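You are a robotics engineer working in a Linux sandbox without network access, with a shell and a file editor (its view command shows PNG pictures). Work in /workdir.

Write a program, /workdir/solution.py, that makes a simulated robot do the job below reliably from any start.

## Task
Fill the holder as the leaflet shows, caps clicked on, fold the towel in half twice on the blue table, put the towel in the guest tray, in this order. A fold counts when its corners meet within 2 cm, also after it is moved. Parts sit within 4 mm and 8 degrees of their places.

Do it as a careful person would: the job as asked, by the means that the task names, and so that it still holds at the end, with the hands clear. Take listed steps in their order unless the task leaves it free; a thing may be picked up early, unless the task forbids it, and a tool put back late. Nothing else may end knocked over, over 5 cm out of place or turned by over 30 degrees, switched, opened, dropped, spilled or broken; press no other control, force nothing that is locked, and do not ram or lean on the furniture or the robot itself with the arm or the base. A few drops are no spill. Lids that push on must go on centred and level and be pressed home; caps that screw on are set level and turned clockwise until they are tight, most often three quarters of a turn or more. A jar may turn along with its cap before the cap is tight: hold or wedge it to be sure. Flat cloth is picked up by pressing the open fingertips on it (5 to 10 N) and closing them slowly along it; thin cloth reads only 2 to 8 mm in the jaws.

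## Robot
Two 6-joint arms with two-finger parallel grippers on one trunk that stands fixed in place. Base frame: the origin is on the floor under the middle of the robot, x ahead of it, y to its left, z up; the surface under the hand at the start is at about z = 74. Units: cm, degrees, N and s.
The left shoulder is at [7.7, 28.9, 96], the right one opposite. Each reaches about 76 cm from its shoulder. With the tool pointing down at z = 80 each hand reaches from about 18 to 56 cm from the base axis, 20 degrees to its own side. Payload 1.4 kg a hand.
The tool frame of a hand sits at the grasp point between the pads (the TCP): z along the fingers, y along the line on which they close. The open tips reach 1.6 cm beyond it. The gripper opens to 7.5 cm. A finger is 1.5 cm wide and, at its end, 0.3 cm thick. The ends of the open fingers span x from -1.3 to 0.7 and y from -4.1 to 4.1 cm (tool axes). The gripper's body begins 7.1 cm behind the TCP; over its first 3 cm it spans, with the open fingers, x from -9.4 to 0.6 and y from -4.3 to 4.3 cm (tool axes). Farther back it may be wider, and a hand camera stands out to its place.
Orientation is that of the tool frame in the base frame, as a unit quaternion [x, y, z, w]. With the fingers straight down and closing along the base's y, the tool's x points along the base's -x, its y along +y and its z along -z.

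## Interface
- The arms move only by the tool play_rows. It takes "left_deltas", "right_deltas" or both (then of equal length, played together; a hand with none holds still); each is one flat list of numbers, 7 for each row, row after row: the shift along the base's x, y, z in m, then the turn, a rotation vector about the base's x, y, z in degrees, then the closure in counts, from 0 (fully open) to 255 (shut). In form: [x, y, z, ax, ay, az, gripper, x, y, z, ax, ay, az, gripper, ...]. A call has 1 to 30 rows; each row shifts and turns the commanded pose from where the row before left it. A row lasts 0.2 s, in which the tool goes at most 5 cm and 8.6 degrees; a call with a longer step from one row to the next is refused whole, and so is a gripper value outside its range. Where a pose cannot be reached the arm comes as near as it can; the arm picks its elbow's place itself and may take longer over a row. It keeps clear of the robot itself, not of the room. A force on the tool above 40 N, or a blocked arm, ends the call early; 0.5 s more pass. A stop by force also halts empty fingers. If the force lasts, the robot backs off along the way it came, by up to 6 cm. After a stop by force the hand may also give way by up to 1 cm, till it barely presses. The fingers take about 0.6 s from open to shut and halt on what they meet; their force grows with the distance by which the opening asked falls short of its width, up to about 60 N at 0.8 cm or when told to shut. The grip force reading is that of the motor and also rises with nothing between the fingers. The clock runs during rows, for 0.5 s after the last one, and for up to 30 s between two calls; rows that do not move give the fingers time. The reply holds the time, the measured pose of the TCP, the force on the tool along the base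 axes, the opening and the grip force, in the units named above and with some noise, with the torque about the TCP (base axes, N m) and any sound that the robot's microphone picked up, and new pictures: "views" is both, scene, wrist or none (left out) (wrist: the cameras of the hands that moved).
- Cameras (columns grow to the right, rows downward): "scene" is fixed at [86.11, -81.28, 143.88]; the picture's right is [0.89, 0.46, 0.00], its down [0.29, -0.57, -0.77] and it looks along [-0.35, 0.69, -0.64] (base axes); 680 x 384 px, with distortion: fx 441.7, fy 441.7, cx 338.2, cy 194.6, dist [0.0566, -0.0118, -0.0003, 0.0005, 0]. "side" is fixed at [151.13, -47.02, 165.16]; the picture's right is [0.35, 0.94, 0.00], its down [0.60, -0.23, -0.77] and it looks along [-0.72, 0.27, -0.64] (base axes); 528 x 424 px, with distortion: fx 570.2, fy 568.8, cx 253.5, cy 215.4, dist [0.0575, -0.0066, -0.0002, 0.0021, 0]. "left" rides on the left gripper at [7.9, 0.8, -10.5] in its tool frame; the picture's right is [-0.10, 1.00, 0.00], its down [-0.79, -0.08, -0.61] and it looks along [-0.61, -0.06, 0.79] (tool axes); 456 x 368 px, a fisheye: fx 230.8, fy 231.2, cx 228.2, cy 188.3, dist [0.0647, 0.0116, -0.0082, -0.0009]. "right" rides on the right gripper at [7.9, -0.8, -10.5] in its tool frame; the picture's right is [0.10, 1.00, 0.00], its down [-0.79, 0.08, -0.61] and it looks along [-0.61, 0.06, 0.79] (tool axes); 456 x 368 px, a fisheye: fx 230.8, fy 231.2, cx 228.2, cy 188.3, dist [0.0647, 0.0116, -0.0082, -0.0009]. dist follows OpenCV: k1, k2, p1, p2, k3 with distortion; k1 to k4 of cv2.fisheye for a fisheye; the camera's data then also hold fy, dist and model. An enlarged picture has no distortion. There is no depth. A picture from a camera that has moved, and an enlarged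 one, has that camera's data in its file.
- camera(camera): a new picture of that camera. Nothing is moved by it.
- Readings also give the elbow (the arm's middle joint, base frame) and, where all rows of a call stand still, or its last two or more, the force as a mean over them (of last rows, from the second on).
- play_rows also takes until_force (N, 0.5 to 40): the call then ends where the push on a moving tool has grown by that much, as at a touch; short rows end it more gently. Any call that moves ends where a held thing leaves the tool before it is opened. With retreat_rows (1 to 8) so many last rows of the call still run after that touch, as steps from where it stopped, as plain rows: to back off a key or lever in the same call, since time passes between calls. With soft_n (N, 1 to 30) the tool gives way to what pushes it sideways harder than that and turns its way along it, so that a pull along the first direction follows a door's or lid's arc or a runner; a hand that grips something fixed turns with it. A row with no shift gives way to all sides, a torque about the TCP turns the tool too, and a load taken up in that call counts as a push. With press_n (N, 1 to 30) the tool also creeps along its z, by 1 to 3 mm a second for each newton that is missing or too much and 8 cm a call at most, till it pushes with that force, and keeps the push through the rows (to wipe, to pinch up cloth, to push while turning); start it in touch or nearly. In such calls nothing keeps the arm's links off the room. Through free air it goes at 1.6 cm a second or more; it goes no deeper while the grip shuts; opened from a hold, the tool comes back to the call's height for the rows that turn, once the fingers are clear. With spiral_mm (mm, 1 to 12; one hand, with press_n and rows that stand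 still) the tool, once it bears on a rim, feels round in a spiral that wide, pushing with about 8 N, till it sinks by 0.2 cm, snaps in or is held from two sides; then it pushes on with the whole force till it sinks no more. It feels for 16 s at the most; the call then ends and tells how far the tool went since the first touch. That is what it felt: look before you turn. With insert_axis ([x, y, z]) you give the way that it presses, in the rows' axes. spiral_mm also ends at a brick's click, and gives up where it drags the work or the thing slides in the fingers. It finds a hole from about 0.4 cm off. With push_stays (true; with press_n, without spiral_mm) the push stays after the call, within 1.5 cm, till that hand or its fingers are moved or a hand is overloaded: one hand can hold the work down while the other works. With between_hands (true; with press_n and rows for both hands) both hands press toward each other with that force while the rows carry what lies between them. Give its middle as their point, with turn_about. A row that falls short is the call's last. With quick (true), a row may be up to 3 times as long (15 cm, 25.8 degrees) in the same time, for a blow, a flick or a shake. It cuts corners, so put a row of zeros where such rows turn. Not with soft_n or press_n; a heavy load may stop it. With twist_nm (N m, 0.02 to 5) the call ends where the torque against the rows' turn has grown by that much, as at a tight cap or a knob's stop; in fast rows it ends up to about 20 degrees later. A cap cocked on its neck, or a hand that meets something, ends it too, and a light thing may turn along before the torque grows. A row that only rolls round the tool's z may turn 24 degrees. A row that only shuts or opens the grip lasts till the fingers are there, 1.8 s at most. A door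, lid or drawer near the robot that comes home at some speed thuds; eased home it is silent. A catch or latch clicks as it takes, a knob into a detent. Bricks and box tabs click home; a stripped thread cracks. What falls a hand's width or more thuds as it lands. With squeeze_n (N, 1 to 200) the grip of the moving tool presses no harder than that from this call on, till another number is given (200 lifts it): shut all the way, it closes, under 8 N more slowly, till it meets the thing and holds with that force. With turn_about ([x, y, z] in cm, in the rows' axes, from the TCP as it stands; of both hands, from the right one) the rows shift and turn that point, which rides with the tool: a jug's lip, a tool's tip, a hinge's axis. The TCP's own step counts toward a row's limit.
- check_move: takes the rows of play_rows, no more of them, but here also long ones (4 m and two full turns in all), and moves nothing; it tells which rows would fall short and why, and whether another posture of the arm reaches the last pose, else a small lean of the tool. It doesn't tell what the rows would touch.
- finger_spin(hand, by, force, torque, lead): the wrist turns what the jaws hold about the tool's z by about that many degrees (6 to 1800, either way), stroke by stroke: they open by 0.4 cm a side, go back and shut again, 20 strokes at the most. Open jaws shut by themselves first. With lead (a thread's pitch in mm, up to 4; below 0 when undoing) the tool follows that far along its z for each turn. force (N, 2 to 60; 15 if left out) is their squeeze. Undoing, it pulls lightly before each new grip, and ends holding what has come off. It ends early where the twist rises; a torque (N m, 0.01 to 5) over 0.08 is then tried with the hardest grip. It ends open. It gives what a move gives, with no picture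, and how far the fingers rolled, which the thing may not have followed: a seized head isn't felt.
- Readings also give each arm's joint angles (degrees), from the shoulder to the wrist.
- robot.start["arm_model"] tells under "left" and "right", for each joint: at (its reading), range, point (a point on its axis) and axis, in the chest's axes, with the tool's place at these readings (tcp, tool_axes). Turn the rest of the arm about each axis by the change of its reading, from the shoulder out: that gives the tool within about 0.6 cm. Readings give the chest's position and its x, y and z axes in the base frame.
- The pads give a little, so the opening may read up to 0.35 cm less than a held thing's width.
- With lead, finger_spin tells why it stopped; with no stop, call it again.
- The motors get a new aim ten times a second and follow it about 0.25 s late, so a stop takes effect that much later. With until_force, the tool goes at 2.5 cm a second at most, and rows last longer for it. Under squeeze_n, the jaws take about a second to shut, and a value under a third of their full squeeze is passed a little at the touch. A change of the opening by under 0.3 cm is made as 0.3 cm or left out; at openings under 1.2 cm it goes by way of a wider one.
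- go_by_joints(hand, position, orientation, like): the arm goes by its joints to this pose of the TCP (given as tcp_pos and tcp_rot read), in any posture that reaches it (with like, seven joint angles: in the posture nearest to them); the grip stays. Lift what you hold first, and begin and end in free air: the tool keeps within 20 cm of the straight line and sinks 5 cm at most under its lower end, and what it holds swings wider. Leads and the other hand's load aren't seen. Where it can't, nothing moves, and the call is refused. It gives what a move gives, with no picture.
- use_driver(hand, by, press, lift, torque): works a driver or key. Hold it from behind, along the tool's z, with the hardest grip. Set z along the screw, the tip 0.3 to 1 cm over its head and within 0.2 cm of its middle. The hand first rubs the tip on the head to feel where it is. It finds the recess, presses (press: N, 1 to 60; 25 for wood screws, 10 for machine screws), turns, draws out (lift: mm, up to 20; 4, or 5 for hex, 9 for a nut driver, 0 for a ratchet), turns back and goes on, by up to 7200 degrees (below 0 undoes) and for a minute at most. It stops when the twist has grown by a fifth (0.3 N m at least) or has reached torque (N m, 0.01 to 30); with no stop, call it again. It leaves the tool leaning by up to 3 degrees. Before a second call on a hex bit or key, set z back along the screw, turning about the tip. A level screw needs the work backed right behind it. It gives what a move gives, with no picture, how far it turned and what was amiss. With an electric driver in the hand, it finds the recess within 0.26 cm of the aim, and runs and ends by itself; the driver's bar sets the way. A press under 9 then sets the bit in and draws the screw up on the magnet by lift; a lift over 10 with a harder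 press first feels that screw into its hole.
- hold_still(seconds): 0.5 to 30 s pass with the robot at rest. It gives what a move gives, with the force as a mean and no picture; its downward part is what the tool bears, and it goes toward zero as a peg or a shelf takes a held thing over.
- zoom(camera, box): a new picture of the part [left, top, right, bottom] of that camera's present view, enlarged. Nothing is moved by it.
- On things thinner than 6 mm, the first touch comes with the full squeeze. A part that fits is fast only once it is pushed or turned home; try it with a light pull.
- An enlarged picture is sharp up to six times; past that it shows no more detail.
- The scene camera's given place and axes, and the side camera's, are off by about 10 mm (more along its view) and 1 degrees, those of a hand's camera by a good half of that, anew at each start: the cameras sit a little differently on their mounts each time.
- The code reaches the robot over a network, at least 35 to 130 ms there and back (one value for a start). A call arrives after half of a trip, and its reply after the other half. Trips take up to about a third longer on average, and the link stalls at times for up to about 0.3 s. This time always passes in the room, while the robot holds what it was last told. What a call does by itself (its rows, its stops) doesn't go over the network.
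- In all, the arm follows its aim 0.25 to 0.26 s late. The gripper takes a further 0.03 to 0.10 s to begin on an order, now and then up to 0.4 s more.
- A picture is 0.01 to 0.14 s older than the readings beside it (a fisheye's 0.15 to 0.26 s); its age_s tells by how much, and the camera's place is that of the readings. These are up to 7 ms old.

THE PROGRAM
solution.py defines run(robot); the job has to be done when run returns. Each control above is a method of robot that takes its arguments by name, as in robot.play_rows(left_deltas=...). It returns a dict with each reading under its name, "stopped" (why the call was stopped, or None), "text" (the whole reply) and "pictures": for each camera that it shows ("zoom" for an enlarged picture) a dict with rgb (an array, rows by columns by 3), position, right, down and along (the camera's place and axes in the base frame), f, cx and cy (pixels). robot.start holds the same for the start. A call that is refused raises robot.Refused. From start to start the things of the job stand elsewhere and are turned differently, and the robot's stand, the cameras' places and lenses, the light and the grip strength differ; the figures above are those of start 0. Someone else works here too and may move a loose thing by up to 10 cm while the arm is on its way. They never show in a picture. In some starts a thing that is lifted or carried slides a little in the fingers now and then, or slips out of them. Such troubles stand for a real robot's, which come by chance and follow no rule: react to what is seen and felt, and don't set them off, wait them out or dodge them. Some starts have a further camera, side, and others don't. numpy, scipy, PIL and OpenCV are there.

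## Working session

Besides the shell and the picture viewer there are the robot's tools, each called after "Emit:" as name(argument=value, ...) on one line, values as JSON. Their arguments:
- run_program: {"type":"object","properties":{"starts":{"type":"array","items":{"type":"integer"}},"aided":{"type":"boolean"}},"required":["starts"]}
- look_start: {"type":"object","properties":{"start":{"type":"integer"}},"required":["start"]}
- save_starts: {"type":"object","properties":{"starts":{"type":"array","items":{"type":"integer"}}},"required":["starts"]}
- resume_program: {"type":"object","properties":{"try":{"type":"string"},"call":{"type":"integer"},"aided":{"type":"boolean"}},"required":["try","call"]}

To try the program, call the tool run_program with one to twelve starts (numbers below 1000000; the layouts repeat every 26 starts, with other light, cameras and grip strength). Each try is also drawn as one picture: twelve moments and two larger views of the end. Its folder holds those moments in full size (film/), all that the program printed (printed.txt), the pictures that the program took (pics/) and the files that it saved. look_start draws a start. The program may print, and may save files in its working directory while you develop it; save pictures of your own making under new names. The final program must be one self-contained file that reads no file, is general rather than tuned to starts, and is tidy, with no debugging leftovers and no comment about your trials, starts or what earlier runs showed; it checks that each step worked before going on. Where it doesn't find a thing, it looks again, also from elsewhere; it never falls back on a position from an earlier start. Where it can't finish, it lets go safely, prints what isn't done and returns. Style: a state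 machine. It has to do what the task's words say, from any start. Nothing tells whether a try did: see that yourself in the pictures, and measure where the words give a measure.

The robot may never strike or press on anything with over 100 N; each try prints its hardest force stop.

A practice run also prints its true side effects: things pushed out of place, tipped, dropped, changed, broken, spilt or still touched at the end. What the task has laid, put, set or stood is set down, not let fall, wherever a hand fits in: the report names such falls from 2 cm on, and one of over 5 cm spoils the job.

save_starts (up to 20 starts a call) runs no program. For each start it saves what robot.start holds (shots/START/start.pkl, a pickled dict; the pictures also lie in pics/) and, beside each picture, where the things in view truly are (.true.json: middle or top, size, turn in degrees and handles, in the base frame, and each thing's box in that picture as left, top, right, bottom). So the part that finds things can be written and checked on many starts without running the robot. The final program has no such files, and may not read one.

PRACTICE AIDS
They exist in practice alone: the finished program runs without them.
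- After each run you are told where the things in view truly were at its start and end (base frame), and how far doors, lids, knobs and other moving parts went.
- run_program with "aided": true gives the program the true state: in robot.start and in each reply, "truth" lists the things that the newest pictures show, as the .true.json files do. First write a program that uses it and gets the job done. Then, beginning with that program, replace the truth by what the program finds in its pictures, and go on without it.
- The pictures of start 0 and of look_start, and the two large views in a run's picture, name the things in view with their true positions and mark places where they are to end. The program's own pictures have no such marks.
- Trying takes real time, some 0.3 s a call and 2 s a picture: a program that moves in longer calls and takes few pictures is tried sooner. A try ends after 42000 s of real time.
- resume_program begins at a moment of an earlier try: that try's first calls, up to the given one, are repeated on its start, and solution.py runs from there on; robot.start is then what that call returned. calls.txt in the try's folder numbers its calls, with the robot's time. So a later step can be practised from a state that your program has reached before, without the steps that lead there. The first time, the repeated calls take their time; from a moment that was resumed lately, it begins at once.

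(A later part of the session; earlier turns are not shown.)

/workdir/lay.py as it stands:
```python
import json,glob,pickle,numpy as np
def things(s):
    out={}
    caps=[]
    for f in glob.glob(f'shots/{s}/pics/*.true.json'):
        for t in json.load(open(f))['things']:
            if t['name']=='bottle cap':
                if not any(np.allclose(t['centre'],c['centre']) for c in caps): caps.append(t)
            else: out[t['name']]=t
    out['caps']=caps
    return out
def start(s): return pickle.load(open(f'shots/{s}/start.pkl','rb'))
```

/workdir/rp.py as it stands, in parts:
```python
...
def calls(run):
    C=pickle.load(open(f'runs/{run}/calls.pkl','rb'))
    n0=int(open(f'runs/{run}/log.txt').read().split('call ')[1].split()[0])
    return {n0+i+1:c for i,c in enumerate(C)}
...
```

```bash
cd /workdir && cat src/e_arm.py; cat x3.py; cat cd.py; cat ends115.txt
```

```text
# ---------------------------------------------------------------------------------------------
# Arms: shapes, routes and moves in true (calibrated) poses
# ---------------------------------------------------------------------------------------------

FULL_OPENING = 7.5
CEILING = TABLE_Z + 8.8
ROW_UNITS = np.array([100, 100, 100, 1, 1, 1])
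# Degrees by which each joint's command must turn to take up the play that friction leaves.
PLAY = np.array([0.35, 0.7, 0.7, 0.7, 0.6, 0.6])
FELL_SHORT = re.compile(r'(left|right) hand out of reach\D*(\d+).*?short by ([\d.]+) cm and ([\d.]+) degrees')


def hand_balls(opening, side):
    """Balls (x, y, z, radius in tool axes) that fill the fingers, the gripper's body and the camera."""
    balls = [(8.6, 0.75 * side, -12, 1.6)] + [(x, 0, -12.2, 0.8) for x in (0, 2, 4, 6)]
    balls += [(-4.4, 0, z, 3.0) for z in (-11, -14, -17)]
    balls += [(x, y, -7.9, 1.4) for x in (-8.4, -5.8, -3.2, -0.7) for y in (-2.8, 0, 2.8)]
    for z, back in ((1.3, -0.5), (0.4, -1.4), (-0.7, -2.3), (-2, -3.2), (-3.6, -4.6), (-5.4, -8.6)):
        radius = max(0.3, 0.17 + 0.13 * (1.6 - z))
        for x in np.linspace(0.65 - radius, back + radius, int((0.65 - back) / 1.6) + 2):
            balls += [(x, sign * (opening / 2 + radius), z, radius) for sign in (-1, 1)]
    return np.array(balls, float)


def closure_for(opening):
    return 255 * (1 - opening / FULL_OPENING)


def eased(count):
    """Shares of a way for so many rows, gentle at both ends."""
    share = np.arange(count + 1) / count
    return share + 0.6 * share * (1 - share) * (2 * share - 1)


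class Link:
    """The connection to the robot, with its newest readings."""

    def __init__(self, robot):
        self.robot = robot
        self.readings = dict(robot.start)
        self.fixed_cameras = [camera for camera in ('side', 'scene') if camera in robot.start['pictures']]
        self.snaps = 0

    def call(self, control, **arguments):
        try:
            reply = getattr(self.robot, control)(**arguments)
        except self.robot.Refused as refusal:
            raise Trouble(f'{control} was refused: {refusal}') from refusal
        self.readings.update(reply)
        self.snaps += 'snap' in str(reply.get('heard'))
        return reply

    def picture(self, camera):
        return self.call('camera', camera=camera)['pictures'][camera]

    def play(self, rows, **options):
        """Plays rows for one arm or both, and goes on after one that falls a little short. Gives the last reply."""
        start = shortfall = 0
        while True:
            parts = {arm: np.array(part[start:start + 30], float) for arm, part in rows.items()}
            deltas = {f'{arm.hand}_deltas': part.ravel().tolist() for arm, part in parts.items()}
            reply = self.call('play_rows', **deltas, **options)
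            short = {hand: (int(row), float(cm) + float(degrees) / 8)
                     for hand, row, cm, degrees in FELL_SHORT.findall(reply['text'])}
            played = min([30] + [row for row, _ in short.values()])
            for arm, part in parts.items():
                arm.follow(part[:played], reply['stopped'] or '', short.get(arm.hand, (0, 0))[1])
            start, shortfall = start + played, shortfall + sum(amount for _, amount in short.values())
            if shortfall > 3 and not reply['stopped']:
                return {**reply, 'stopped': 'the way is out of reach'}
            if reply['stopped'] or start >= max(map(len, rows.values())):
                return reply


class Arm:
    def __init__(self, hand, link, scene):
        self.hand, self.link, self.scene = hand, link, scene
        self.calibration = scene.calibration
        self.linkage = self.calibration.linkages[hand]
        self.home = tool_pose([20, 50 * self.linkage.side, 100], 55 * self.linkage.side, 15)
        self.closure, self.misses = 0.0, 0
        self.drift = np.eye(4)
        self.command, self.lag, self.sense = self.read_pose, np.zeros(6), np.ones(6)
        self.load = self.grasp = self.other = None

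    def reading(self, name):
        return self.link.readings[f'{self.hand}_{name}']

    @property
    def angles(self):
        return self.linkage.angles(self.reading('joint angles'))

    @property
    def gap(self):
        return self.reading('finger_gap')

    @property
    def read_pose(self):
        pose = shift(self.reading('tcp_pos'))
        pose[:3, :3] = Rotation.from_quat(self.reading('tcp_rot')).as_matrix()
        return pose

    @property
    def pose(self):
        """Where the tool truly is."""
        error = self.calibration.true_links(self.hand, self.angles)[6] @ inverse(self.linkage.tool(self.angles))
        return self.drift @ error @ self.read_pose

    def follow(self, rows, stopped, shortfall):
        """Keeps track of the commanded pose and closure through rows that have been played."""
        way = [self.command]
        for row in rows:
            way += [stepped(way[-1], row[:6] * ROW_UNITS * share) for share in (0.25, 0.5, 0.75, 1)]
        self.command, self.closure = way[-1], rows[-1, 6]
        step = difference(self.command, self.read_pose)
        pressing = norm(step[:3]) + norm(step[3:]) / 8 > shortfall + 1.2
        if "row's line" in stopped:
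            self.command = min(way, key=lambda pose: norm(place(pose) - place(self.read_pose)))
        elif stopped or (shortfall and not pressing):
            self.command = self.read_pose

    def catch_up(self):
        """In free air the tool rests near its command; where it does not, the command was misjudged."""
        step = difference(self.command, self.read_pose)
        astray = norm(step[:3]) > 0.9 or norm(step[3:]) > 3
        if astray:
            self.command = self.read_pose
        return astray

    def heading_to(self, point):
        return azimuth(point - self.linkage.base)

    def reach(self, poses):
        """Joint readings for true poses, and the slack that they leave."""
        return self.calibration.angles_for(self.hand, inverse(self.drift) @ poses)

    def balls(self, angles, opening, loaded=True, as_read=False):
        """Centres and radii of balls that fill the arm, the hand and its load."""
        links = self.linkage.links(angles) if as_read else self.drift @ self.calibration.true_links(self.hand, angles)
        parts = [(1, np.array([[0, 0, 17, 4.8], [0, 0, 26.4, 8]])), (2, grid([0, 8, 16, 24], [0], [5], [3.8])),
                 (3, np.array([[0, 0, 0, 4], [5, 0, -7.4, 3.2]])), (6, hand_balls(opening, self.linkage.side))]
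        if loaded and self.load is not None:
            heights = (0.85,) if self.load.kind == CAP else (1.2, 3.5, 5.8)
            parts.append((6, np.c_[carry(self.grasp, np.outer(heights, UP)), np.full(len(heights), 1.7)]))
        centres = np.concatenate([carry(links[..., link, :, :], balls[:, :3]) for link, balls in parts], -2)
        return centres, np.concatenate([balls[:, 3] for _, balls in parts])

    def body_room(self, angles, opening, guard=0.9):
        """Clearance from the robot's body, truly and as the robot's own guard reckons it."""
        centres, radii = self.balls(angles, opening)
        guarded = body_gap(self.balls(angles, opening, as_read=True)[0]) - guard
        between_fingers = body_gap(place(self.linkage.tool(angles))) - 1.2 - guard
        return np.minimum((np.minimum(body_gap(centres), guarded) - radii).min(-1), between_fingers)

    def room(self, angles):
        """Clearance in transit: above all loose things, and away from the leaflet and the robot."""
        centres, radii = self.balls(angles, self.gap)
        theirs, their_radii = self.other.balls(self.other.angles, self.other.gap)
        theirs, their_radii = theirs[their_radii > 1.3], their_radii[their_radii > 1.3]
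        gap = np.minimum(centres[..., 2] - CEILING, self.scene.gap(centres, self.scene.things) - 1)
        gap = np.minimum(gap, (norm(centres[..., None, :] - theirs) - their_radii).min(-1) - 2)
        return np.minimum((gap - radii).min(-1), self.body_room(angles, self.gap))

    def route(self, goal):
        """Joint waypoints from here to the goal angles that keep clear of everything."""
        start, shares = self.angles, np.linspace(0, 1, 13)[:, None]
        needed = min(0.8, *(self.room(np.array([start, goal])) - 0.4))
        if self.room(start + (goal - start) * shares).min() >= needed:
            return [start, goal]
        middle = self.calibration.true_links(self.hand, (start + goal) / 2)[6]
        heading, vias = self.heading_to(place(middle)), []
        for out, up, tilt in grid([0, -8, 8, -16, 16], [0, 4, 8, 14, 20], [0, 15, 35]):
            via, slack = self.reach(stepped(middle, np.r_[level(heading) * out + UP * up, level(heading - 90) * tilt]))
            if slack > 1:
                vias.append(via)
        for via in sorted(vias, key=lambda via: norm(via - start) + norm(via - goal)):
            if self.room(np.r_[start + (via - start) * shares, via + (goal - via) * shares]).min() >= needed:
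                return [start, via, goal]
        raise Trouble(f'the {self.hand} arm has no free route')

    def rows(self, read_poses, opening=None):
        """Rows that lead through these poses (as read); the fingers go to the opening on the way."""
        steps = difference(read_poses[:-1], read_poses[1:]) / ROW_UNITS
        closure = self.closure if opening is None else closure_for(opening)
        return np.c_[steps, np.full(len(steps), closure)]

    @staticmethod
    def row_count(read_poses, speed):
        """How many rows a finely sampled way needs at this speed (cm a row)."""
        steps = difference(read_poses[:-1], read_poses[1:])
        longest = np.maximum(norm(steps[:, :3]) / min(speed, 4.6), norm(steps[:, 3:]) / 8).max()
        return int(np.ceil(1.32 * longest * len(steps) + 1e-6))

    def play(self, rows, **options):
        """Plays rows; a stop that was not asked for is trouble."""
        reply = self.link.play({self: rows}, **options)
        stopped = reply['stopped'] or ''
        if stopped and ('left the tool' in stopped or 'until_force' not in options):
            raise Trouble(f'the {self.hand} arm stopped: {stopped}')
        return reply

    def travel(self, goal, opening=None):
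        """Goes through free air to a pose above the loose things."""
        self.drift = np.eye(4)
        angles, slack = self.reach(goal)
        if slack < -1:
            raise Trouble(f'the {self.hand} arm cannot reach that pose')
        self.lag = np.zeros(6)
        self.catch_up()
        self.pass_through(np.array(self.route(angles)), opening)
        if self.catch_up():
            self.line(goal)

    def pass_through(self, waypoints, opening):
        way = np.r_[0, np.cumsum(norm(np.diff(waypoints, axis=0)) + 1e-6)]
        ahead = difference(self.linkage.tool(waypoints[0]), self.command)

        def poses(shares):
            angles = np.stack([np.interp(shares * way[-1], way, joint) for joint in waypoints.T], -1)
            return np.array([stepped(pose, ahead * (1 - share)) for pose, share in zip(self.linkage.tool(angles), shares)])

        self.play(self.rows(poses(eased(self.row_count(poses(np.linspace(0, 1, 41)), 4.6))), opening))

    def aim_for(self, goal):
        """The joint angles to command for a true pose, given the lag that friction was seen to leave."""
        angles, slack = self.reach(goal)
        if np.min(slack) < -4:
            raise Trouble(f'the {self.hand} arm cannot reach that pose')
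        return angles + self.lag

    def leg(self, start, end, speed):
        return between(start, end, eased(self.row_count(np.array([start, end]), speed)))[1:]

    def line_rows(self, goal, speed=2.5, opening=None):
        poses = self.leg(self.command, self.linkage.tool(self.aim_for(goal)), speed)
        return self.rows(np.concatenate([[self.command], poses]), opening)

    def line(self, goal, speed=2.5, opening=None, **options):
        return self.play(self.line_rows(goal, speed, opening), **options)

    def pass_by(self, goals):
        """Goes through true poses that lie close together, one to a row."""
        return self.play(self.rows(np.concatenate([[self.command], self.linkage.tool(self.aim_for(np.array(goals)))])))

    def approach(self, goal, speed=2.0):
        """Comes down to a pose with each joint turning its usual way at the end, so that its lag repeats."""
        now, angles = self.linkage.solve(self.command)[0], self.aim_for(goal)
        if not self.lag.any():
            self.sense = np.sign(angles - self.aim_for(raised(goal, 1.0)))
            self.sense[[0, 4, 5]] = 1, -1, 1
        via, end = self.linkage.tool(np.array([angles - self.sense * np.maximum(self.sense * (angles - now), PLAY), angles]))
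        self.play(self.rows(np.concatenate([[self.command], self.leg(self.command, via, 2), [via], self.leg(via, end, speed)])))
        if norm(self.miss(goal)) > 1.6:
            raise Trouble(f'something holds the {self.hand} arm back')
        self.lag = angles - self.reach(self.pose)[0]

    def miss(self, goal):
        return place(self.pose) - place(goal)

    def bearing(self, goal, point, force):
        """The command at which the tool, in this true pose, bears down on one of its points with a force."""
        angles = self.aim_for(goal)
        return self.linkage.tool(angles + self.linkage.strain(angles, carry(self.linkage.tool(angles), point), -force * UP))

    def push(self, start, point, forces):
        """From the command `start`, at which it just touches, the tool bears down on a point with these forces."""
        angles = self.linkage.solve(start)[0]
        strain = self.linkage.strain(angles, carry(start @ inverse(self.pose), point), -UP)
        count = self.row_count(self.linkage.tool(angles + np.outer(np.linspace(*forces, 5), strain)), 1.2)
        poses = self.linkage.tool(angles + np.outer(np.linspace(*forces, count + 1), strain))
        return self.play(self.rows(np.concatenate([[self.command], poses[1:]])))

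    def grip(self, opening, rows=1, **options):
        closures = np.linspace(self.closure, closure_for(opening), rows + 1)[1:]
        return self.play(np.c_[np.zeros((rows, 6)), closures], **options)

    def lifted(self, pose, opening, loaded=True):
        """The pose straight above this one at which hand and load are over the loose things."""
        balls = hand_balls(opening, self.linkage.side)
        lowest = (carry(pose, balls[:, :3])[..., 2] - balls[:, 3]).min(-1)
        if loaded and self.load is not None:
            lowest = np.minimum(lowest, place(pose @ self.grasp)[..., 2] - 0.5)
        return raised(pose, np.maximum(CEILING + 1.0 - lowest, 0))

    def rise(self, speed=2.5):
        """Straight up out of the work, as far as needed and as far as the arm can; but first away from the robot's beam."""
        pose = self.pose
        way = between(pose, self.lifted(pose, self.gap), np.linspace(0, 1, 11))
        way = way[:max(1, np.argmin(np.r_[self.reach(way)[1] > -2, False]))]
        room = self.body_room(self.reach(way)[0], self.gap).min()
        if room < -0.4:
            way = shift((0.5 - room) * unit(place(pose) - place(pose).clip((0, -35, 0), (8, 35, 200)))) @ way
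            self.line(way[0], speed)
        if norm(place(way[-1]) - place(pose)) > 0.5:
            self.line(way[-1], speed)

    @property
    def parked(self):
        return norm(self.miss(self.home)) < 4

    def park(self):
        if not self.parked:
            self.rise()
            self.travel(self.home)

    def look(self):
        """Takes a picture with the hand's camera and lets the scene take it in."""
        calibration = self.calibration
        view = self.scene.view(self.hand, self.link.picture(self.hand), self.angles)
        self.drift = np.eye(4)
        if self.gap > FULL_OPENING - 0.05:
            calibration.add_fingertips(view, self.read_pose)
        covers = [] if self.load is None else hulls_of(view, shape_of(self.load.kind), self.pose @ self.grasp)
        view.seen = self.scene.observe(view, covers)
        calibration.aim(view)
        drift = twist(calibration.values[calibration.blocks[self.hand][calibration.DRIFT]])
        self.drift = view.pose @ drift @ inverse(view.pose)
        return view


def unknown_scene(link):
    """A scene of which nothing is known yet, and the two arms in it."""
    scene = Scene()
    left, right = arms = [Arm(hand, link, scene) for hand in HANDS]
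    left.other, right.other = right, left
    return scene, arms


_finish=Job.finish
def _fin(self):
    tell('FINISH real %.0f refolds %d unfoldings %d'%(_tm.time()-_T0,self.refolds,len(self.unfoldings)))
    if _tm.time()-_T0>_CAP-600: return _finish(self)
    self.tries=4; self.refolds=-1; self.unfoldings=[]; self.troubles=0; self.laid_at=place(self.scene.tray)+0.8*UP
    return 'view_towel'
Job.finish=_fin
_CAP=3000
import numpy as np,sys
np.set_printoptions(precision=1,suppress=True,legacy='1.25')
R=[]
for l in sys.stdin:
    s,r=l.split(' ',1); m,c,yaw=eval(r); c=np.array(c); D=lambda i,j:round(float(np.hypot(*(c[i]-c[j])[:2])),2)
    x=np.array([np.cos(np.radians(yaw)),np.sin(np.radians(yaw))]); y=np.array([-x[1],x[0]]); v=np.array(m[:2])-c[:,:2].mean(0)
    A=np.c_[x*np.sign(v@x),-y*np.sign(v@y)]; d=c[:,2].argmax(); o=[d^1,3-(d^1),3-d,d]; q=(c[o,:2]-c[o[0],:2])@A; R.append(q[1:].ravel())
    print(s,'L%d'%(int(s)%26),'adj',max(D(0,3),D(1,2),D(0,1),D(2,3)),'diag',max(D(0,2),D(1,3)),'b c d',*q[1:],'z',c[o,2]-74,'a from middle',(c[o[0],:2]-m[:2])@A)
print(np.mean(R,0),np.std(R,0))
295 [48.1, -32.3],[[36.9, -30.0, 74.9], [36.6, -30.0, 75.8], [37.8, -29.1, 76.9], [37.7, -29.5, 74.8]],-67
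296 [49.3, -39.2],[[38.0, -37.1, 74.9], [37.8, -37.5, 75.6], [39.2, -36.5, 77.1], [38.9, -36.7, 74.8]],-67
297 [73.7, -20.2],[[63.6, -26.2, 75.0], [63.4, -25.5, 74.8], [65.1, -23.7, 74.9], [63.7, -25.0, 76.5]],-36
298 [53.8, -38.4],[[43.5, -33.5, 75.7], [43.5, -33.0, 74.9], [44.5, -32.2, 74.9], [44.5, -33.2, 76.8]],-92
299 [43.2, -40.8],[[33.3, -35.8, 76.2], [34.6, -35.9, 74.8], [32.9, -35.8, 74.8], [32.2, -36.2, 75.1]],-78
300 [73.2, -26.0],[[61.9, -29.1, 75.1], [62.8, -30.0, 74.9], [62.8, -29.1, 74.8], [62.3, -28.3, 76.6]],-43
301 [71.2, -21.5],[[61.0, -27.5, 74.9], [62.0, -28.2, 75.6], [62.5, -26.9, 77.1], [61.5, -26.6, 74.8]],-36
302 [74.5, -30.5],[[63.9, -33.5, 77.1], [63.7, -33.2, 76.5], [63.9, -32.8, 75.7], [64.5, -32.3, 78.2]],-45
303 [72.1, -28.0],[[64.6, -36.1, 74.8], [64.5, -35.7, 76.6], [65.2, -37.2, 75.8], [64.7, -37.0, 75.1]],-19
304 [38.5, -28.5],[[43.9, -38.5, 75.2], [43.1, -39.0, 75.9], [42.4, -39.1, 76.8], [42.9, -38.3, 74.8]],-117
305 [37.4, -33.9],[[28.8, -26.5, 75.1], [28.3, -26.5, 76.0], [29.4, -26.7, 77.0], [29.6, -26.9, 74.8]],-94
306 [55.3, -42.9],[[48.1, -34.7, 74.8], [48.4, -35.0, 77.4], [47.1, -34.8, 75.8], [46.9, -35.0, 74.9]],-105
```

```bash
cd /workdir && cat q41.py; cat q42.py; tail -5 resume.txt; ls runs | tail -50 | tr '\n' ' '; sed -n 120,200p dev.py
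```

```text
from rp import *
import re
np.set_printoptions(precision=1,floatmode='fixed')
out=[]
for r in sorted(sum((glob.glob(f'runs/{a}_*') for a in sys.argv[1:]),[])):
    run=r[5:]; C=calls(run); L=open(r+'/log.txt').read().split('\n'); st=None
    def T(n): return np.array([t for t in C[n][2]['truth'] if 'towel' in t['name']][0]['own_corners'])
    def P(n,h):
        p=shift(C[n][2][h+'_tcp_pos']); p[:3,:3]=Rotation.from_quat(C[n][2][h+'_tcp_rot']).as_matrix(); return p@shift(NIP)
    for i,l in enumerate(L):
        if l.startswith('== stow'):
            j=next(k for k in range(i+1,len(L)) if L[k].startswith('=='))
            N=lambda w:[int(x.split()[0]) for x in L[i:j] if w in x and x[0].isdigit()]
            try:
                th,ls,rl=N('take_hold>take_hold'),N('lay_stack>sweep'),N('release>release'); h=[x for x in L[i:j] if 'nip_hem' in x][0].split()[4]
                o=np.argsort(T(th[-2]-1)[:,2]); ph=[th[-1],ls[-2],ls[-1]]
                loc=[carry(inverse(P(n,h)),T(n)[o]) for n in ph]
                def flat(n,m):
                    y=unit(P(m,h)[:3,1]*(1,1,0)); return -(T(n)[o]-place(P(m,h)))@y
                f0=flat(th[-2]-1,th[-1]); fp=flat(th[-1],th[-1]); fl=flat(ls[-1],ls[-1]); fo=flat(rl[0],ls[-1]); ff=flat(rl[0]+1,ls[-1])
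                sh=(ff[1:]-ff[0])-(f0[1:]-f0[0])
                out.append((sh.mean(),run[-3:],th[-1],'z',place(P(ls[-1],h))[2:]-74.5,'moved in release',difference(P(ls[-1],h),P(rl[0],h)),'lean',round(np.degrees(np.arcsin(P(ls[-1],h)[2,1]))),'at pinch',round(np.degrees(np.arcsin(P(th[-1],h)[2,1]))),'hang',round(np.degrees(np.arcsin(P(ls[-2],h)[2,1]))),'tilt',round(np.degrees(np.arcsin(P(ls[-1],h)[2,0]))),'open',fo[:1],'free',ff,[x[:80] for x in C[ls[-1]][2]['text'].split(chr(10)) if 'short' in x]))
            except Exception as e: pass
for o in sorted(out,key=lambda o:o[0]): print('%.1f'%o[0],re.sub(r'\[ ','[',re.sub(r' +',' ',' '.join(map(str,o[1:])))))
from rp import *
run,n,h=sys.argv[1],int(sys.argv[2]),sys.argv[3]; C=calls(run)
def P(n):
    p=shift(C[n][2][h+'_tcp_pos']); p[:3,:3]=Rotation.from_quat(C[n][2][h+'_tcp_rot']).as_matrix(); return p
p=P(n-4); f=lambda p:(place(p@shift(NIP)).round(1),round(np.degrees(np.arcsin(p[2,1]))),round(np.degrees(np.arcsin(p[2,0]))),Linkage(h).solve(p)[0].round())
for i,row in enumerate(np.reshape(C[n][1][h+'_deltas'],(-1,7))):
    p=stepped(p,row[:6]*ROW_UNITS)
    if i%2 or i>16: print(*f(p))
for k in (n,n+1): print('read',*f(P(k)),C[k][2][h+'_wrist_force'],C[k][2][h+'_ft_torque'])
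print(C[n][2]['text'][:300], C[n][2]['time_s']-C[n-4][2]['time_s'])
064_start170/snap/777.pkl
058_start107/snap/396.pkl
080_start218/snap/359.pkl:380
080_start222/snap/333.pkl:333
093_start258/snap/446.pkl:446
093_start262 093_start264 093_start267 093_start268 094_start258 095_start258 096_start258 097_start258 098_start258 099_start258 100_start258 101_start258 102_start258 103_start258 104_start258 105_start258 106_start258 107_start258 108_start258 109_start258 110_start258 111_start258 112_start258 113_start258 114_start271 114_start272 114_start274 114_start276 114_start278 114_start279 114_start282 114_start284 114_start286 114_start290 114_start293 114_start294 115_start295 115_start296 115_start297 115_start298 115_start299 115_start300 115_start301 115_start302 115_start303 115_start304 115_start305 115_start306 mock_start107 mock_start29 _fitted=Corner.fitted
def _fit2(self,views,layers=1,reach=2.5,swing=12):
    r=_fitted(self,views,layers,reach,swing)
    if 'fold_lengthwise' in [f.name for f in _tb.extract_stack()[-3:]]: L('      lower ## score %.2f'%r.score,'moved',difference(self.pose,r.pose)[[0,1,5]].round(1),local(r))
    return r
Corner.fitted=_fit2
_sweep=sweep
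def stage(): return next((f.name for f in _tb.extract_stack()[::-1] if f.name in('fold_lengthwise','fold_across','stow','cycle')),None)
def film(arm,c,half):
    for cam in [x for x in ('side','scene') if x in arm.scene.blues and _os.path.exists('/workdir/FILM')][:1]:
        v=_TR[cam]=_TR.get(cam) or View(arm.link.call('camera',camera=cam)['pictures'][cam])
        px=v.project(c); s=half*v.scale(c); box=np.clip(np.r_[px-s,px+s],0,np.r_[v.size,v.size])
        if min(box[2:]-box[:2])>20: cv2.imwrite('o%04d_%s_%s.png'%(ncall(),stage()[-4:],cam[:2]),arm.link.call('zoom',camera=cam,box=[int(b) for b in box])['pictures']['zoom']['rgb'][...,::-1])
def sweep(paths,speed=3.0,held=True):
    arm=next(iter(paths)); st=stage()
    if st and nip_of(arm)[2]<TABLE_Z+3 and held: film(arm,nip_of(arm),11)
    _sweep(paths,speed,held)
    if st:
        c=np.mean([nip_of(a) for a in paths],0); h=c[2]-TABLE_Z; film(arm,c-h/2*UP,26 if len(paths)>1 else 11+h/3)
def _slim(v): return {k:(x.astype(np.uint8) if k=='image' else x) for k,x in vars(v).items()}
View.__getstate__=_slim
# fold diagnostics
_release=release
def release(arms,opening=3.0,ways_out=None):
    fr=_sys._getframe(1); name,V=fr.f_code.co_name,fr.f_locals
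    refs={'fold_lengthwise':lambda:V['seen'],'fold_across':lambda:[V['end']]}.get(name,lambda:[])()
    for arm,c in zip(arms,refs): L('      laid ##',arm.hand,'nip',(carry(inverse(c.pose),nip_of(arm))*(1,c.side,1)).round(1),'lean',round(np.degrees(np.arcsin(-c.side*arm.pose[:3,2]@c.pose[:3,1]))),local(c))
    _release(arms,opening,ways_out)
    for arm,c in zip(arms,refs):
        v=arm.look(); L('      after ##',local(c)); keep(name,c,v)
_START=int(_os.getcwd().split('start')[-1]) if 'start' in _os.getcwd() else 0
_CAP=2700
```

```bash
cd /workdir && python q41.py 114 | cut -c1-230; python q41.py 113 | cut -c1-230
```

```text
0.2 271 582 z [2.6] moved in release [-0.8 -0.2 -0.8 -1.5 1.7 0.4] lean 25 at pinch 36 hang 82 tilt -33 open [1.9] free [3.8 4.1 4.3 3.4] []
0.2 284 1041 z [3.3] moved in release [-1.1 0.5 -0.6 1.8 2.4 -0.3] lean 27 at pinch 41 hang 40 tilt 11 open [3.2] free [3.6 4.4 4.4 3.8] []
0.2 284 867 z [3.4] moved in release [-1.1 0.5 -0.7 1.3 2.5 -0.5] lean 27 at pinch 42 hang 40 tilt 11 open [2.3] free [3.2 4.5 4.1 3.9] []
0.2 272 854 z [2.5] moved in release [-1.3 0.3 -0.9 0.3 3.0 -0.0] lean 26 at pinch 41 hang 48 tilt -11 open [3.0] free [3.5 4.7 4.7 4.1] []
0.3 282 460 z [1.5] moved in release [-0.9 0.2 -0.5 0.1 2.6 0.1] lean 23 at pinch 37 hang 35 tilt 6 open [2.4] free [2.6 3.1 3.4 2.1] []
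0.3 290 309 z [2.3] moved in release [-0.9 -0.2 -0.8 -0.8 2.2 -0.1] lean 23 at pinch 39 hang 58 tilt -32 open [2.8] free [3.3 4.1 4.2 2.9] []
0.5 293 924 z [2.5] moved in release [-1.0 -0.5 -1.1 -1.9 2.0 0.3] lean 23 at pinch 38 hang 79 tilt -33 open [2.7] free [3.8 4.3 4.7 3.8] []
0.5 286 611 z [3.2] moved in release [-0.6 -0.4 -0.7 -1.4 1.8 0.2] lean 26 at pinch 38 hang 84 tilt -34 open [2.1] free [3.5 3.8 4.0 2.7] []
0.6 282 888 z [1.5] moved in release [-0.9 0.1 -0.5 0.4 2.5 -0.4] lean 23 at pinch 37 hang 34 tilt -1 open [2.4] free [2.5 3.5 3.6 3.1] []
0.7 274 761 z [2.3] moved in release [-0.7 -0.5 -1.0 -1.6 2.0 0.2] lean 24 at pinch 41 hang 80 tilt -32 open [3.1] free [3.5 4.3 4.5 3.7] []
0.8 284 725 z [3.3] moved in release [-1.2 0.5 -0.8 1.5 2.4 0.4] lean 26 at pinch 42 hang 39 tilt 5 open [2.6] free [3.7 4.6 4.6 3.7] []
0.8 284 437 z [3.3] moved in release [-0.9 0.4 -0.6 1.1 2.0 0.1] lean 27 at pinch 42 hang 40 tilt 11 open [3.1] free [3.2 3.8 5.0 3.6] []
0.8 294 445 z [2.6] moved in release [-0.4 1.1 -0.8 2.3 1.6 0.3] lean 26 at pinch 39 hang 69 tilt -38 open [2.1] free [4.0 5.0 5.5 4.8] []
0.8 272 680 z [2.7] moved in release [-1.1 0.3 -0.8 0.1 2.6 0.2] lean 26 at pinch 40 hang 48 tilt -11 open [3.2] free [4.4 5.1 5.3 4.3] []
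0.9 282 711 z [1.7] moved in release [-1.2 0.2 -0.7 0.2 2.9 -0.2] lean 23 at pinch 37 hang 35 tilt -1 open [3.1] free [3.4 4.3 4.4 3.2] []
0.9 274 994 z [2.2] moved in release [-0.8 -0.4 -1.0 -1.2 1.8 0.1] lean 24 at pinch 40 hang 81 tilt -32 open [1.5] free [3.7 3.8 4.7 3.4] []
0.9 290 871 z [2.4] moved in release [-0.8 -0.1 -0.8 -1.0 2.2 -0.1] lean 24 at pinch 40 hang 71 tilt -27 open [2.3] free [3.4 3.9 4.5 3.1] []
1.0 276 436 z [2.1] moved in release [-0.9 -0.4 -1.2 -1.2 2.3 0.1] lean 22 at pinch 38 hang 77 tilt -20 open [0.8] free [3.6 4.2 4.7 3.5] []
1.0 272 1040 z [2.8] moved in release [-0.9 0.2 -0.5 0.3 2.1 0.2] lean 26 at pinch 20 hang 49 tilt -12 open [2.5] free [2.5 3.7 4.3 2.8] []
1.0 279 597 z [1.1] moved in release [-1.1 0.2 -0.6 0.6 2.5 0.1] lean 21 at pinch 37 hang 32 tilt -13 open [3.2] free [3.9 4.7 4.6 3.9] []
1.1 293 556 z [1.9] moved in release [-0.9 -0.6 -0.8 -1.6 2.2 0.2] lean 23 at pinch 38 hang 77 tilt -20 open [2.4] free [4.2 5.2 5.0 4.9] []
1.1 272 418 z [2.5] moved in release [-1.0 0.2 -0.7 0.2 2.4 0.2] lean 26 at pinch 41 hang 48 tilt -11 open [3.1] free [3.5 4.6 4.6 3.4] []
1.1 278 754 z [1.4] moved in release [0.6 -0.5 -0.5 -0.7 -1.6 0.6] lean 20 at pinch 39 hang 14 tilt -5 open [2.7] free [3.1 4.3 4.3 4.1] []
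1.2 282 1169 z [1.4] moved in release [-1.0 0.1 -0.6 0.1 2.7 -0.2] lean 24 at pinch 38 hang 35 tilt -1 open [2.1] free [2.4 3.6 3.4 2.9] []
1.2 279 823 z [1.3] moved in release [-1.1 0.2 -0.6 0.5 2.3 -0.1] lean 21 at pinch 37 hang 32 tilt -5 open [3.0] free [4.3 4.9 5.6 4.3] []
1.2 271 863 z [2.7] moved in release [-0.8 -0.4 -1.0 -1.4 2.1 -0.1] lean 25 at pinch 39 hang 82 tilt -34 open [2.3] free [3.5 4.2 4.3 3.9] []
1.3 294 850 z [2.4] moved in release [-0.5 1.2 -0.7 2.6 1.6 0.7] lean 26 at pinch 39 hang 69 tilt -31 open [3.3] free [5.0 5.9 6.1 5.0] []
1.3 294 644 z [2.5] moved in release [-0.5 1.2 -0.8 2.7 1.6 0.6] lean 26 at pinch 39 hang 69 tilt -38 open [2.5] free [3.6 5.0 5.0 4.7] []
1.4 293 359 z [2.3] moved in release [-0.9 -0.6 -1.0 -1.7 2.1 0.2] lean 24 at pinch 38 hang 79 tilt -20 open [1.4] free [2.6 3.8 4.0 3.8] []
1.7 286 758 z [3.9] moved in release [-0.7 -0.5 -0.8 -1.7 1.9 -0.2] lean 24 at pinch 38 hang 71 tilt -36 open [1.9] free [2.1 4.0 4.2 3.6] []
1.8 286 932 z [3.2] moved in release [-0.7 -0.5 -0.8 -2.0 1.9 -0.2] lean 26 at pinch 39 hang 71 tilt -34 open [2.3] free [3.0 4.1 4.4 3.6] []
1.8 276 1088 z [1.8] moved in release [-0.9 -0.3 -1.0 -1.2 2.5 0.2] lean 21 at pinch 33 hang 76 tilt -20 open [1.4] free [1.6 2.9 3.6 2.4] []
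2.4 293 718 z [2.2] moved in release [-0.8 -0.4 -1.1 -1.4 2.0 -0.1] lean 23 at pinch 38 hang 78 tilt -20 open [1.3] free [2.3 3.9 4.3 3.9] []
2.4 276 912 z [2.1] moved in release [-1.0 -0.3 -1.2 -1.3 2.8 0.2] lean 22 at pinch 38 hang 77 tilt -20 open [0.5] free [1.8 4.1 4.3 3.2] []
2.4 294 1048 z [2.0] moved in release [-0.2 0.4 -0.2 1.2 0.6 0.1] lean 25 at pinch 38 hang 72 tilt -38 open [0.6] free [0.6 0.6 3.5 4.5] []Traceback (most recent call last):
  File "/workdir/q41.py", line 6, in <module>
    run=r[5:]; C=calls(run); L=open(r+'/log.txt').read().split('\n'); st=None
                 ~~~~~^^^^^
  File "/workdir/rp.py", line 12, in calls
    n0=int(open(f'runs/{run}/log.txt').read().split('call ')[1].split()[0])
           ~~~~~~~~~~~~~~~~~~~~~~~~~~~~~~~~~~~~~~~~~~~~~~~~~^^^
IndexError: list index out of range
```

```bash
cd /workdir && grep -n "^== \|##" runs/114_start276/log.txt | sed -n '/call 8[0-9][0-9]/,/call 93/p' | cut -c1-260 | tail -22; sed -n '/^902 /,/^922 /p' runs/114_start276/log.txt | cut -c1-200; cat build.py; cat q40.py
```

```text
1253:== fold_across call 884 real 3903
1256:      sight_corner ## right score 0.97 moved [ 0.1 -0.2 -2. ] {1: [0.4, -0.2, 1.0], 2: [-0.0, -0.8, 1.3]} 
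1262:      nip_hem ## op 5.0 right calls 6 gap 0.75 53.1 stray [-0.  -0.2] nip [ 6.6 -0.9  0.3] tilt 21 side 1 {1: [1.3, 1.9, 0.8], 2: [0.8, 1.4, 1.8]}
1265:      sight_corner ## right score 0.93 moved [-0.3  0.1  0. ] {0: [0.2, -0.1, 0.3], 3: [-0.1, -0.1, 0.8]} 
1268:      laid ## right nip [ 6.4 -5.7  2.9] lean 4 {0: [0.2, -0.1, 0.3], 3: [-0.1, -0.1, 0.8]}
1272:  ## released [[53.1, -20.7, 74.3], [52.2, -19.8, 76.1], [53.4, -20.5, 75.5], [52.9, -21.0, 74.9]] open 0.26 d03,12 0.4 1.4 01,23 1.3 0.7 02,13 0.4 1.4
1275:      after ## {0: [0.2, -0.1, 0.3], 1: [0.1, -1.4, 2.1], 2: [0.5, -0.1, 1.5], 3: [-0.2, -0.0, 0.9]}
1276:== view_towel call 898 real 4004
1281:  ## view area 266 views 2 -> stow [[53.1, -20.7, 74.3], [52.2, -19.8, 76.1], [53.4, -20.5, 75.5], [52.9, -21.0, 74.9]] open 0.26 d03,12 0.4 1.4 01,23 1.3 0.7 02,13 0.4 1.4
1282:  ## box [13.5 20.5 12.9] tray -34.0
1283:== stow call 902 real 4010
1290:      sight_corner ## right score 0.96 moved [-0.7 -0.6  1. ] {0: [1.1, -0.3, 0.3], 1: [1.1, -1.6, 2.1], 2: [1.4, -0.2, 1.5], 3: [0.7, -0.2, 0.9]} 
1296:      nip_hem ## op 6.5 right calls 6 gap 1.04 57.1 stray [-0.1  0.1] nip [ 3.3 -1.3  0.2] tilt 28 side -1 {0: [1.6, -1.1, 0.5], 1: [1.2, 0.1, 3.2], 2: [1.8, 0.1, 1.9], 3: [1.2, -0.6, 0.9]}
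1305:  ## released [[66.0, -33.6, 74.9], [64.5, -34.1, 76.5], [64.2, -35.3, 75.9], [63.9, -34.7, 75.1]] open 0.25 d03,12 2.4 1.2 01,23 1.6 0.7 02,13 2.5 0.8
1307:== view_towel call 920 real 4231
1314:  ## view area 263 views 4 -> finish [[66.0, -33.6, 74.9], [64.5, -34.1, 76.5], [64.2, -35.3, 75.9], [63.9, -34.7, 75.1]] open 0.25 d03,12 2.4 1.2 01,23 1.6 0.7 02,13 2.5 0.8
1315:  ## box [14.4 20.3 12.7] tray 0.3
1316:  ## FINISH real 4237 refolds 0 unfoldings 17 [[66.0, -33.6, 74.9], [64.5, -34.1, 76.5], [64.2, -35.3, 75.9], [63.9, -34.7, 75.1]] open 0.25 d03,12 2.4 1.2 01,23 1.6 0.7 02,13 2.5 0.8
1317:== view_towel call 926 real 4237
1324:  ## view area 271 views 4 -> shake_out [[66.0, -33.6, 74.9], [64.5, -34.1, 76.5], [64.2, -35.3, 75.9], [63.9, -34.7, 75.1]] open 0.25 d03,12 2.4 1.2 01,23 1.6 0.7 02,13 2.5 0.8
1325:  ## tips [('c0:11.7', 0.53, 0.31, 1.0), ('c0:21.2', 0.26, 0.36, 0.0), ('c0:17.4', 0.27, 0.36, 0.0), ('c2:0.6', 0.47, 0.35, 1.0)]
1326:== shake_out call 932 real 4242
902 camera right _look2>look>picture
  ## view area 266 views 2 -> stow [[53.1, -20.7, 74.3], [52.2, -19.8, 76.1], [53.4, -20.5, 75.5], [52.9, -21.0, 74.9]] open 0.26 d03,12 0.4 1.4 01,23 1.3 0.7 02,13 0.4 1.4
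  ## box [13.5 20.5 12.9] tray -34.0
== stow call 902 real 4010
903 t1809 look_at>travel>pass_through 8  r [ 62.14 -42.67  95.25] F[-3.5  1.5 -1. ] gap 7.48/0.2 
904 camera right _look2>look>picture
905 camera side look_at_tray>fixed_views>picture
906 camera scene look_at_tray>fixed_views>picture
907 t1815 hover>travel>pass_through 9  r [ 54.87 -18.67  86.29] F[2.7 0.5 0.3] gap 6.47/0.0 
908 camera right _look2>look>picture
      sight_corner ## right score 0.96 moved [-0.7 -0.6  1. ] {0: [1.1, -0.3, 0.3], 1: [1.1, -1.6, 2.1], 2: [1.4, -0.2, 1.5], 3: [0.7, -0.2, 0.9]} 
909 t1817 take_hold>hover>line 4  r [ 52.97 -18.77  80.43] F[-0.4 -0.4  0.3] gap 6.47/0.0 
910 t1818 take_hold>hover>approach 4  r [ 53.11 -18.72  78.32] F[-0.6 -0.7 -0.6] gap 6.47/0.1 
      approach [ 0.22 -0.06  0.62  0.23 -0.52  0.07]
911 t1820 take_stack>take_hold>take_hold 6 {'squeeze_n': 200} r [ 52.88 -18.75  75.95] F[-0.5 -0.4 15.8] gap 6.44/0.1 
912 t1824 take_stack>take_hold>take_hold 16  r [ 54.   -19.72  75.67] F[-0.5 -0.4 12.8] gap 1.04/57.1 
      nip_hem ## op 6.5 right calls 6 gap 1.04 57.1 stray [-0.1  0.1] nip [ 3.3 -1.3  0.2] tilt 28 side -1 {0: [1.6, -1.1, 0.5], 1: [1.2, 0.1, 3.2], 2: [1.8, 0.1, 1.9], 3: [1.2, -0.6, 0.9]}
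913 t1828 take_stack>sweep>sweep 16  r [45.75 -4.94 99.68] F[-0.4 -0.6 -0.4] gap 0.96/51.7 
914 t1837 lay_stack>sweep>sweep 27  r [ 82.57 -23.9   97.5 ] F[-1.8 -0.1  0. ] gap 0.87/47.7 
915 camera right _look2>look>picture
916 camera side lay_stack>fixed_views>picture
917 camera scene lay_stack>fixed_views>picture
918 t1842 lay_stack>sweep>sweep 22  r [ 67.44 -33.24  78.03] F[-3.2  1.   0.9] gap 0.84/45.7 
919 t1845 lay_stack>release>release 6  r [ 66.47 -33.48  76.84] F[0.3 0.1 1.4] gap 3.97/0.3 
920 t1847 release>rise>line 9  r [ 66.21 -33.42  86.01] F[-0.6  0.3 -0.1] gap 3.97/0.0 
  ## released [[66.0, -33.6, 74.9], [64.5, -34.1, 76.5], [64.2, -35.3, 75.9], [63.9, -34.7, 75.1]] open 0.25 d03,12 2.4 1.2 01,23 1.6 0.7 02,13 2.5 0.8
      release 
== view_towel call 920 real 4231
921 camera side survey_towel>fixed_views>picture
922 camera scene survey_towel>fixed_views>picture
import glob,sys
src='\n\n\n'.join(open(f).read().strip() for f in sorted(glob.glob('/workdir/src/[a-z]_*.py')))+'\n'
open('/workdir/core.py','w').write(src)
if len(sys.argv)>1:
    extra=''.join('\n'+open('/workdir/'+f).read() for f in sys.argv[1:] if f!='final')
    open('/workdir/solution.py','w').write(src+extra)
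from rp import *
import re
np.set_printoptions(precision=1,floatmode='fixed')
out=[]
for r in sorted(sum((glob.glob(f'runs/{a}_*') for a in sys.argv[1:]),[])):
    run=r[5:]; C=calls(run); L=open(r+'/log.txt').read().split('\n'); st=None
    def T(n): return np.array([t for t in C[n][2]['truth'] if 'towel' in t['name']][0]['own_corners'])
    def P(n,h):
        p=shift(C[n][2][h+'_tcp_pos']); p[:3,:3]=Rotation.from_quat(C[n][2][h+'_tcp_rot']).as_matrix(); return p@shift(NIP)
    for i,l in enumerate(L):
        if l.startswith('== stow'):
            j=next(k for k in range(i+1,len(L)) if L[k].startswith('=='))
            N=lambda w:[int(x.split()[0]) for x in L[i:j] if w in x and x[0].isdigit()]
            try:
                th,ls,rl=N('take_hold>take_hold'),N('lay_stack>sweep'),N('release>release'); h=[x for x in L[i:j] if 'nip_hem' in x][0].split()[4]
                o=np.argsort(T(th[-2]-1)[:,2]); ph=[th[-1],ls[-2],ls[-1]]
                loc=[carry(inverse(P(n,h)),T(n)[o]) for n in ph]
                def flat(n,m):
                    y=unit(P(m,h)[:3,1]*(1,1,0)); return -(T(n)[o]-place(P(m,h)))@y
                f0=flat(th[-2]-1,th[-1]); fp=flat(th[-1],th[-1]); fl=flat(ls[-1],ls[-1]); fo=flat(rl[0],ls[-1]); ff=flat(rl[0]+1,ls[-1])
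                sh=(ff[1:]-ff[0])-(f0[1:]-f0[0])
                out.append((sh.mean(),run[-3:],th[-1],'tool z a',-np.array([q[0,2] for q in loc]),'b',-np.array([q[1,2] for q in loc]),'d',-np.array([q[3,2] for q in loc]),'| before',f0[:1],'pinch',fp[:1],'laid',fl,'open',fo[:1],'free',ff,'h',(T(ls[-1])[o,2]-74.5)[:1]))
            except Exception as e: pass
for o in sorted(out,key=lambda o:o[0]): print('%.1f'%o[0],re.sub(r'\[ ','[',re.sub(r' +',' ',' '.join(map(str,o[1:])))))
```

```bash
cd /workdir && python q42.py 114_start276 918 right; python - <<'E'
from rp import *
C=calls('114_start276')
for n in (913,914,917,918,919):
    print(n,C[n][2]['time_s'],C[n][2]['right_tcp_pos'],C[n][2]['right_joint angles'])
print(C[918][2]['text'][:1500])
print(np.reshape(C[918][1]['right_deltas'],(-1,7))*np.r_[100,100,100,1,1,1,1])
print(np.reshape(C[919][1]['right_deltas'],(-1,7))*np.r_[100,100,100,1,1,1,1])
E
```

```text
[ 83.9 -24.1  95.7] 78 -9 [   2.   75.  -54. -102.   -3.  -81.]
[ 83.5 -24.6  93.3] 79 -8 [  -0.   76.  -52. -106.    3.  -81.]
[ 81.8 -25.9  91.2] 78 -7 [  -4.   76.  -46. -110.   14.  -80.]
[ 79.5 -27.   89. ] 69 -11 [ -6.  73. -46. -97.  22. -71.]
[ 77.2 -28.1  86.4] 59 -15 [ -6.  69. -40. -90.  19. -63.]
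[ 74.8 -29.3  83.6] 51 -18 [ -7.  65. -34. -87.  16. -58.]
[ 72.4 -30.4  80.8] 44 -20 [ -7.  64. -29. -84.  13. -53.]
[ 70.3 -31.4  78.3] 37 -22 [ -7.  63. -26. -81.   9. -49.]
[ 68.6 -32.2  76.2] 29 -22 [ -7.  66. -32. -71.   6. -45.]
[ 68.  -32.5  75.4] 25 -21 [ -6.  69. -38. -64.   4. -43.]
[ 67.4 -32.8  74.6] 21 -20 [ -6.  72. -45. -57.   3. -41.]
[ 66.9 -33.   74.1] 18 -19 [ -6.  75. -51. -51.   2. -40.]
[ 66.5 -33.2  73.6] 16 -19 [ -6.  79. -58. -45.   1. -39.]
read [ 68.1 -33.1  76.6] 22 -20 [ -7.  73. -51. -52.   3. -41.] [-3.2, 1.0, 0.9] [0.21, -0.2, -0.07]
read [ 67.1 -33.4  75.4] 19 -19 [ -7.  74. -52. -50.   2. -40.] [0.3, 0.1, 1.4] [-0.01, 0.01, -0.01]
time_s: 1842.5
left_tcp_pos: [19.86, 49.98, 100.36]
left_tcp_rot: [-0.473, 0.872, 0.059, 0.111]
left_wrist_force: [0.2, 0.0, -0.2]
left_ft_torque: [0.01, -0.02, 0.0]
left_finger_gap: 7.45
left_finger_force: 0.1
left_joint angles: [-55.3, -9.8, 0.0, 107.3, 68.0, 90.3, 1.6]
left_elbow: [4.62, 28.02, 1 5.2999999999999545
913 1827.5 [45.75, -4.94, 99.68] [21.5, 30.2, 0.0, 68.8, 54.4, 56.5, -6.4]
914 1837.2 [82.57, -23.9, 97.5] [3.0, 74.8, 0.0, 32.0, -8.7, 97.6, 81.4]Traceback (most recent call last):
  File "<stdin>", line 4, in <module>
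KeyError: 'time_s'
```

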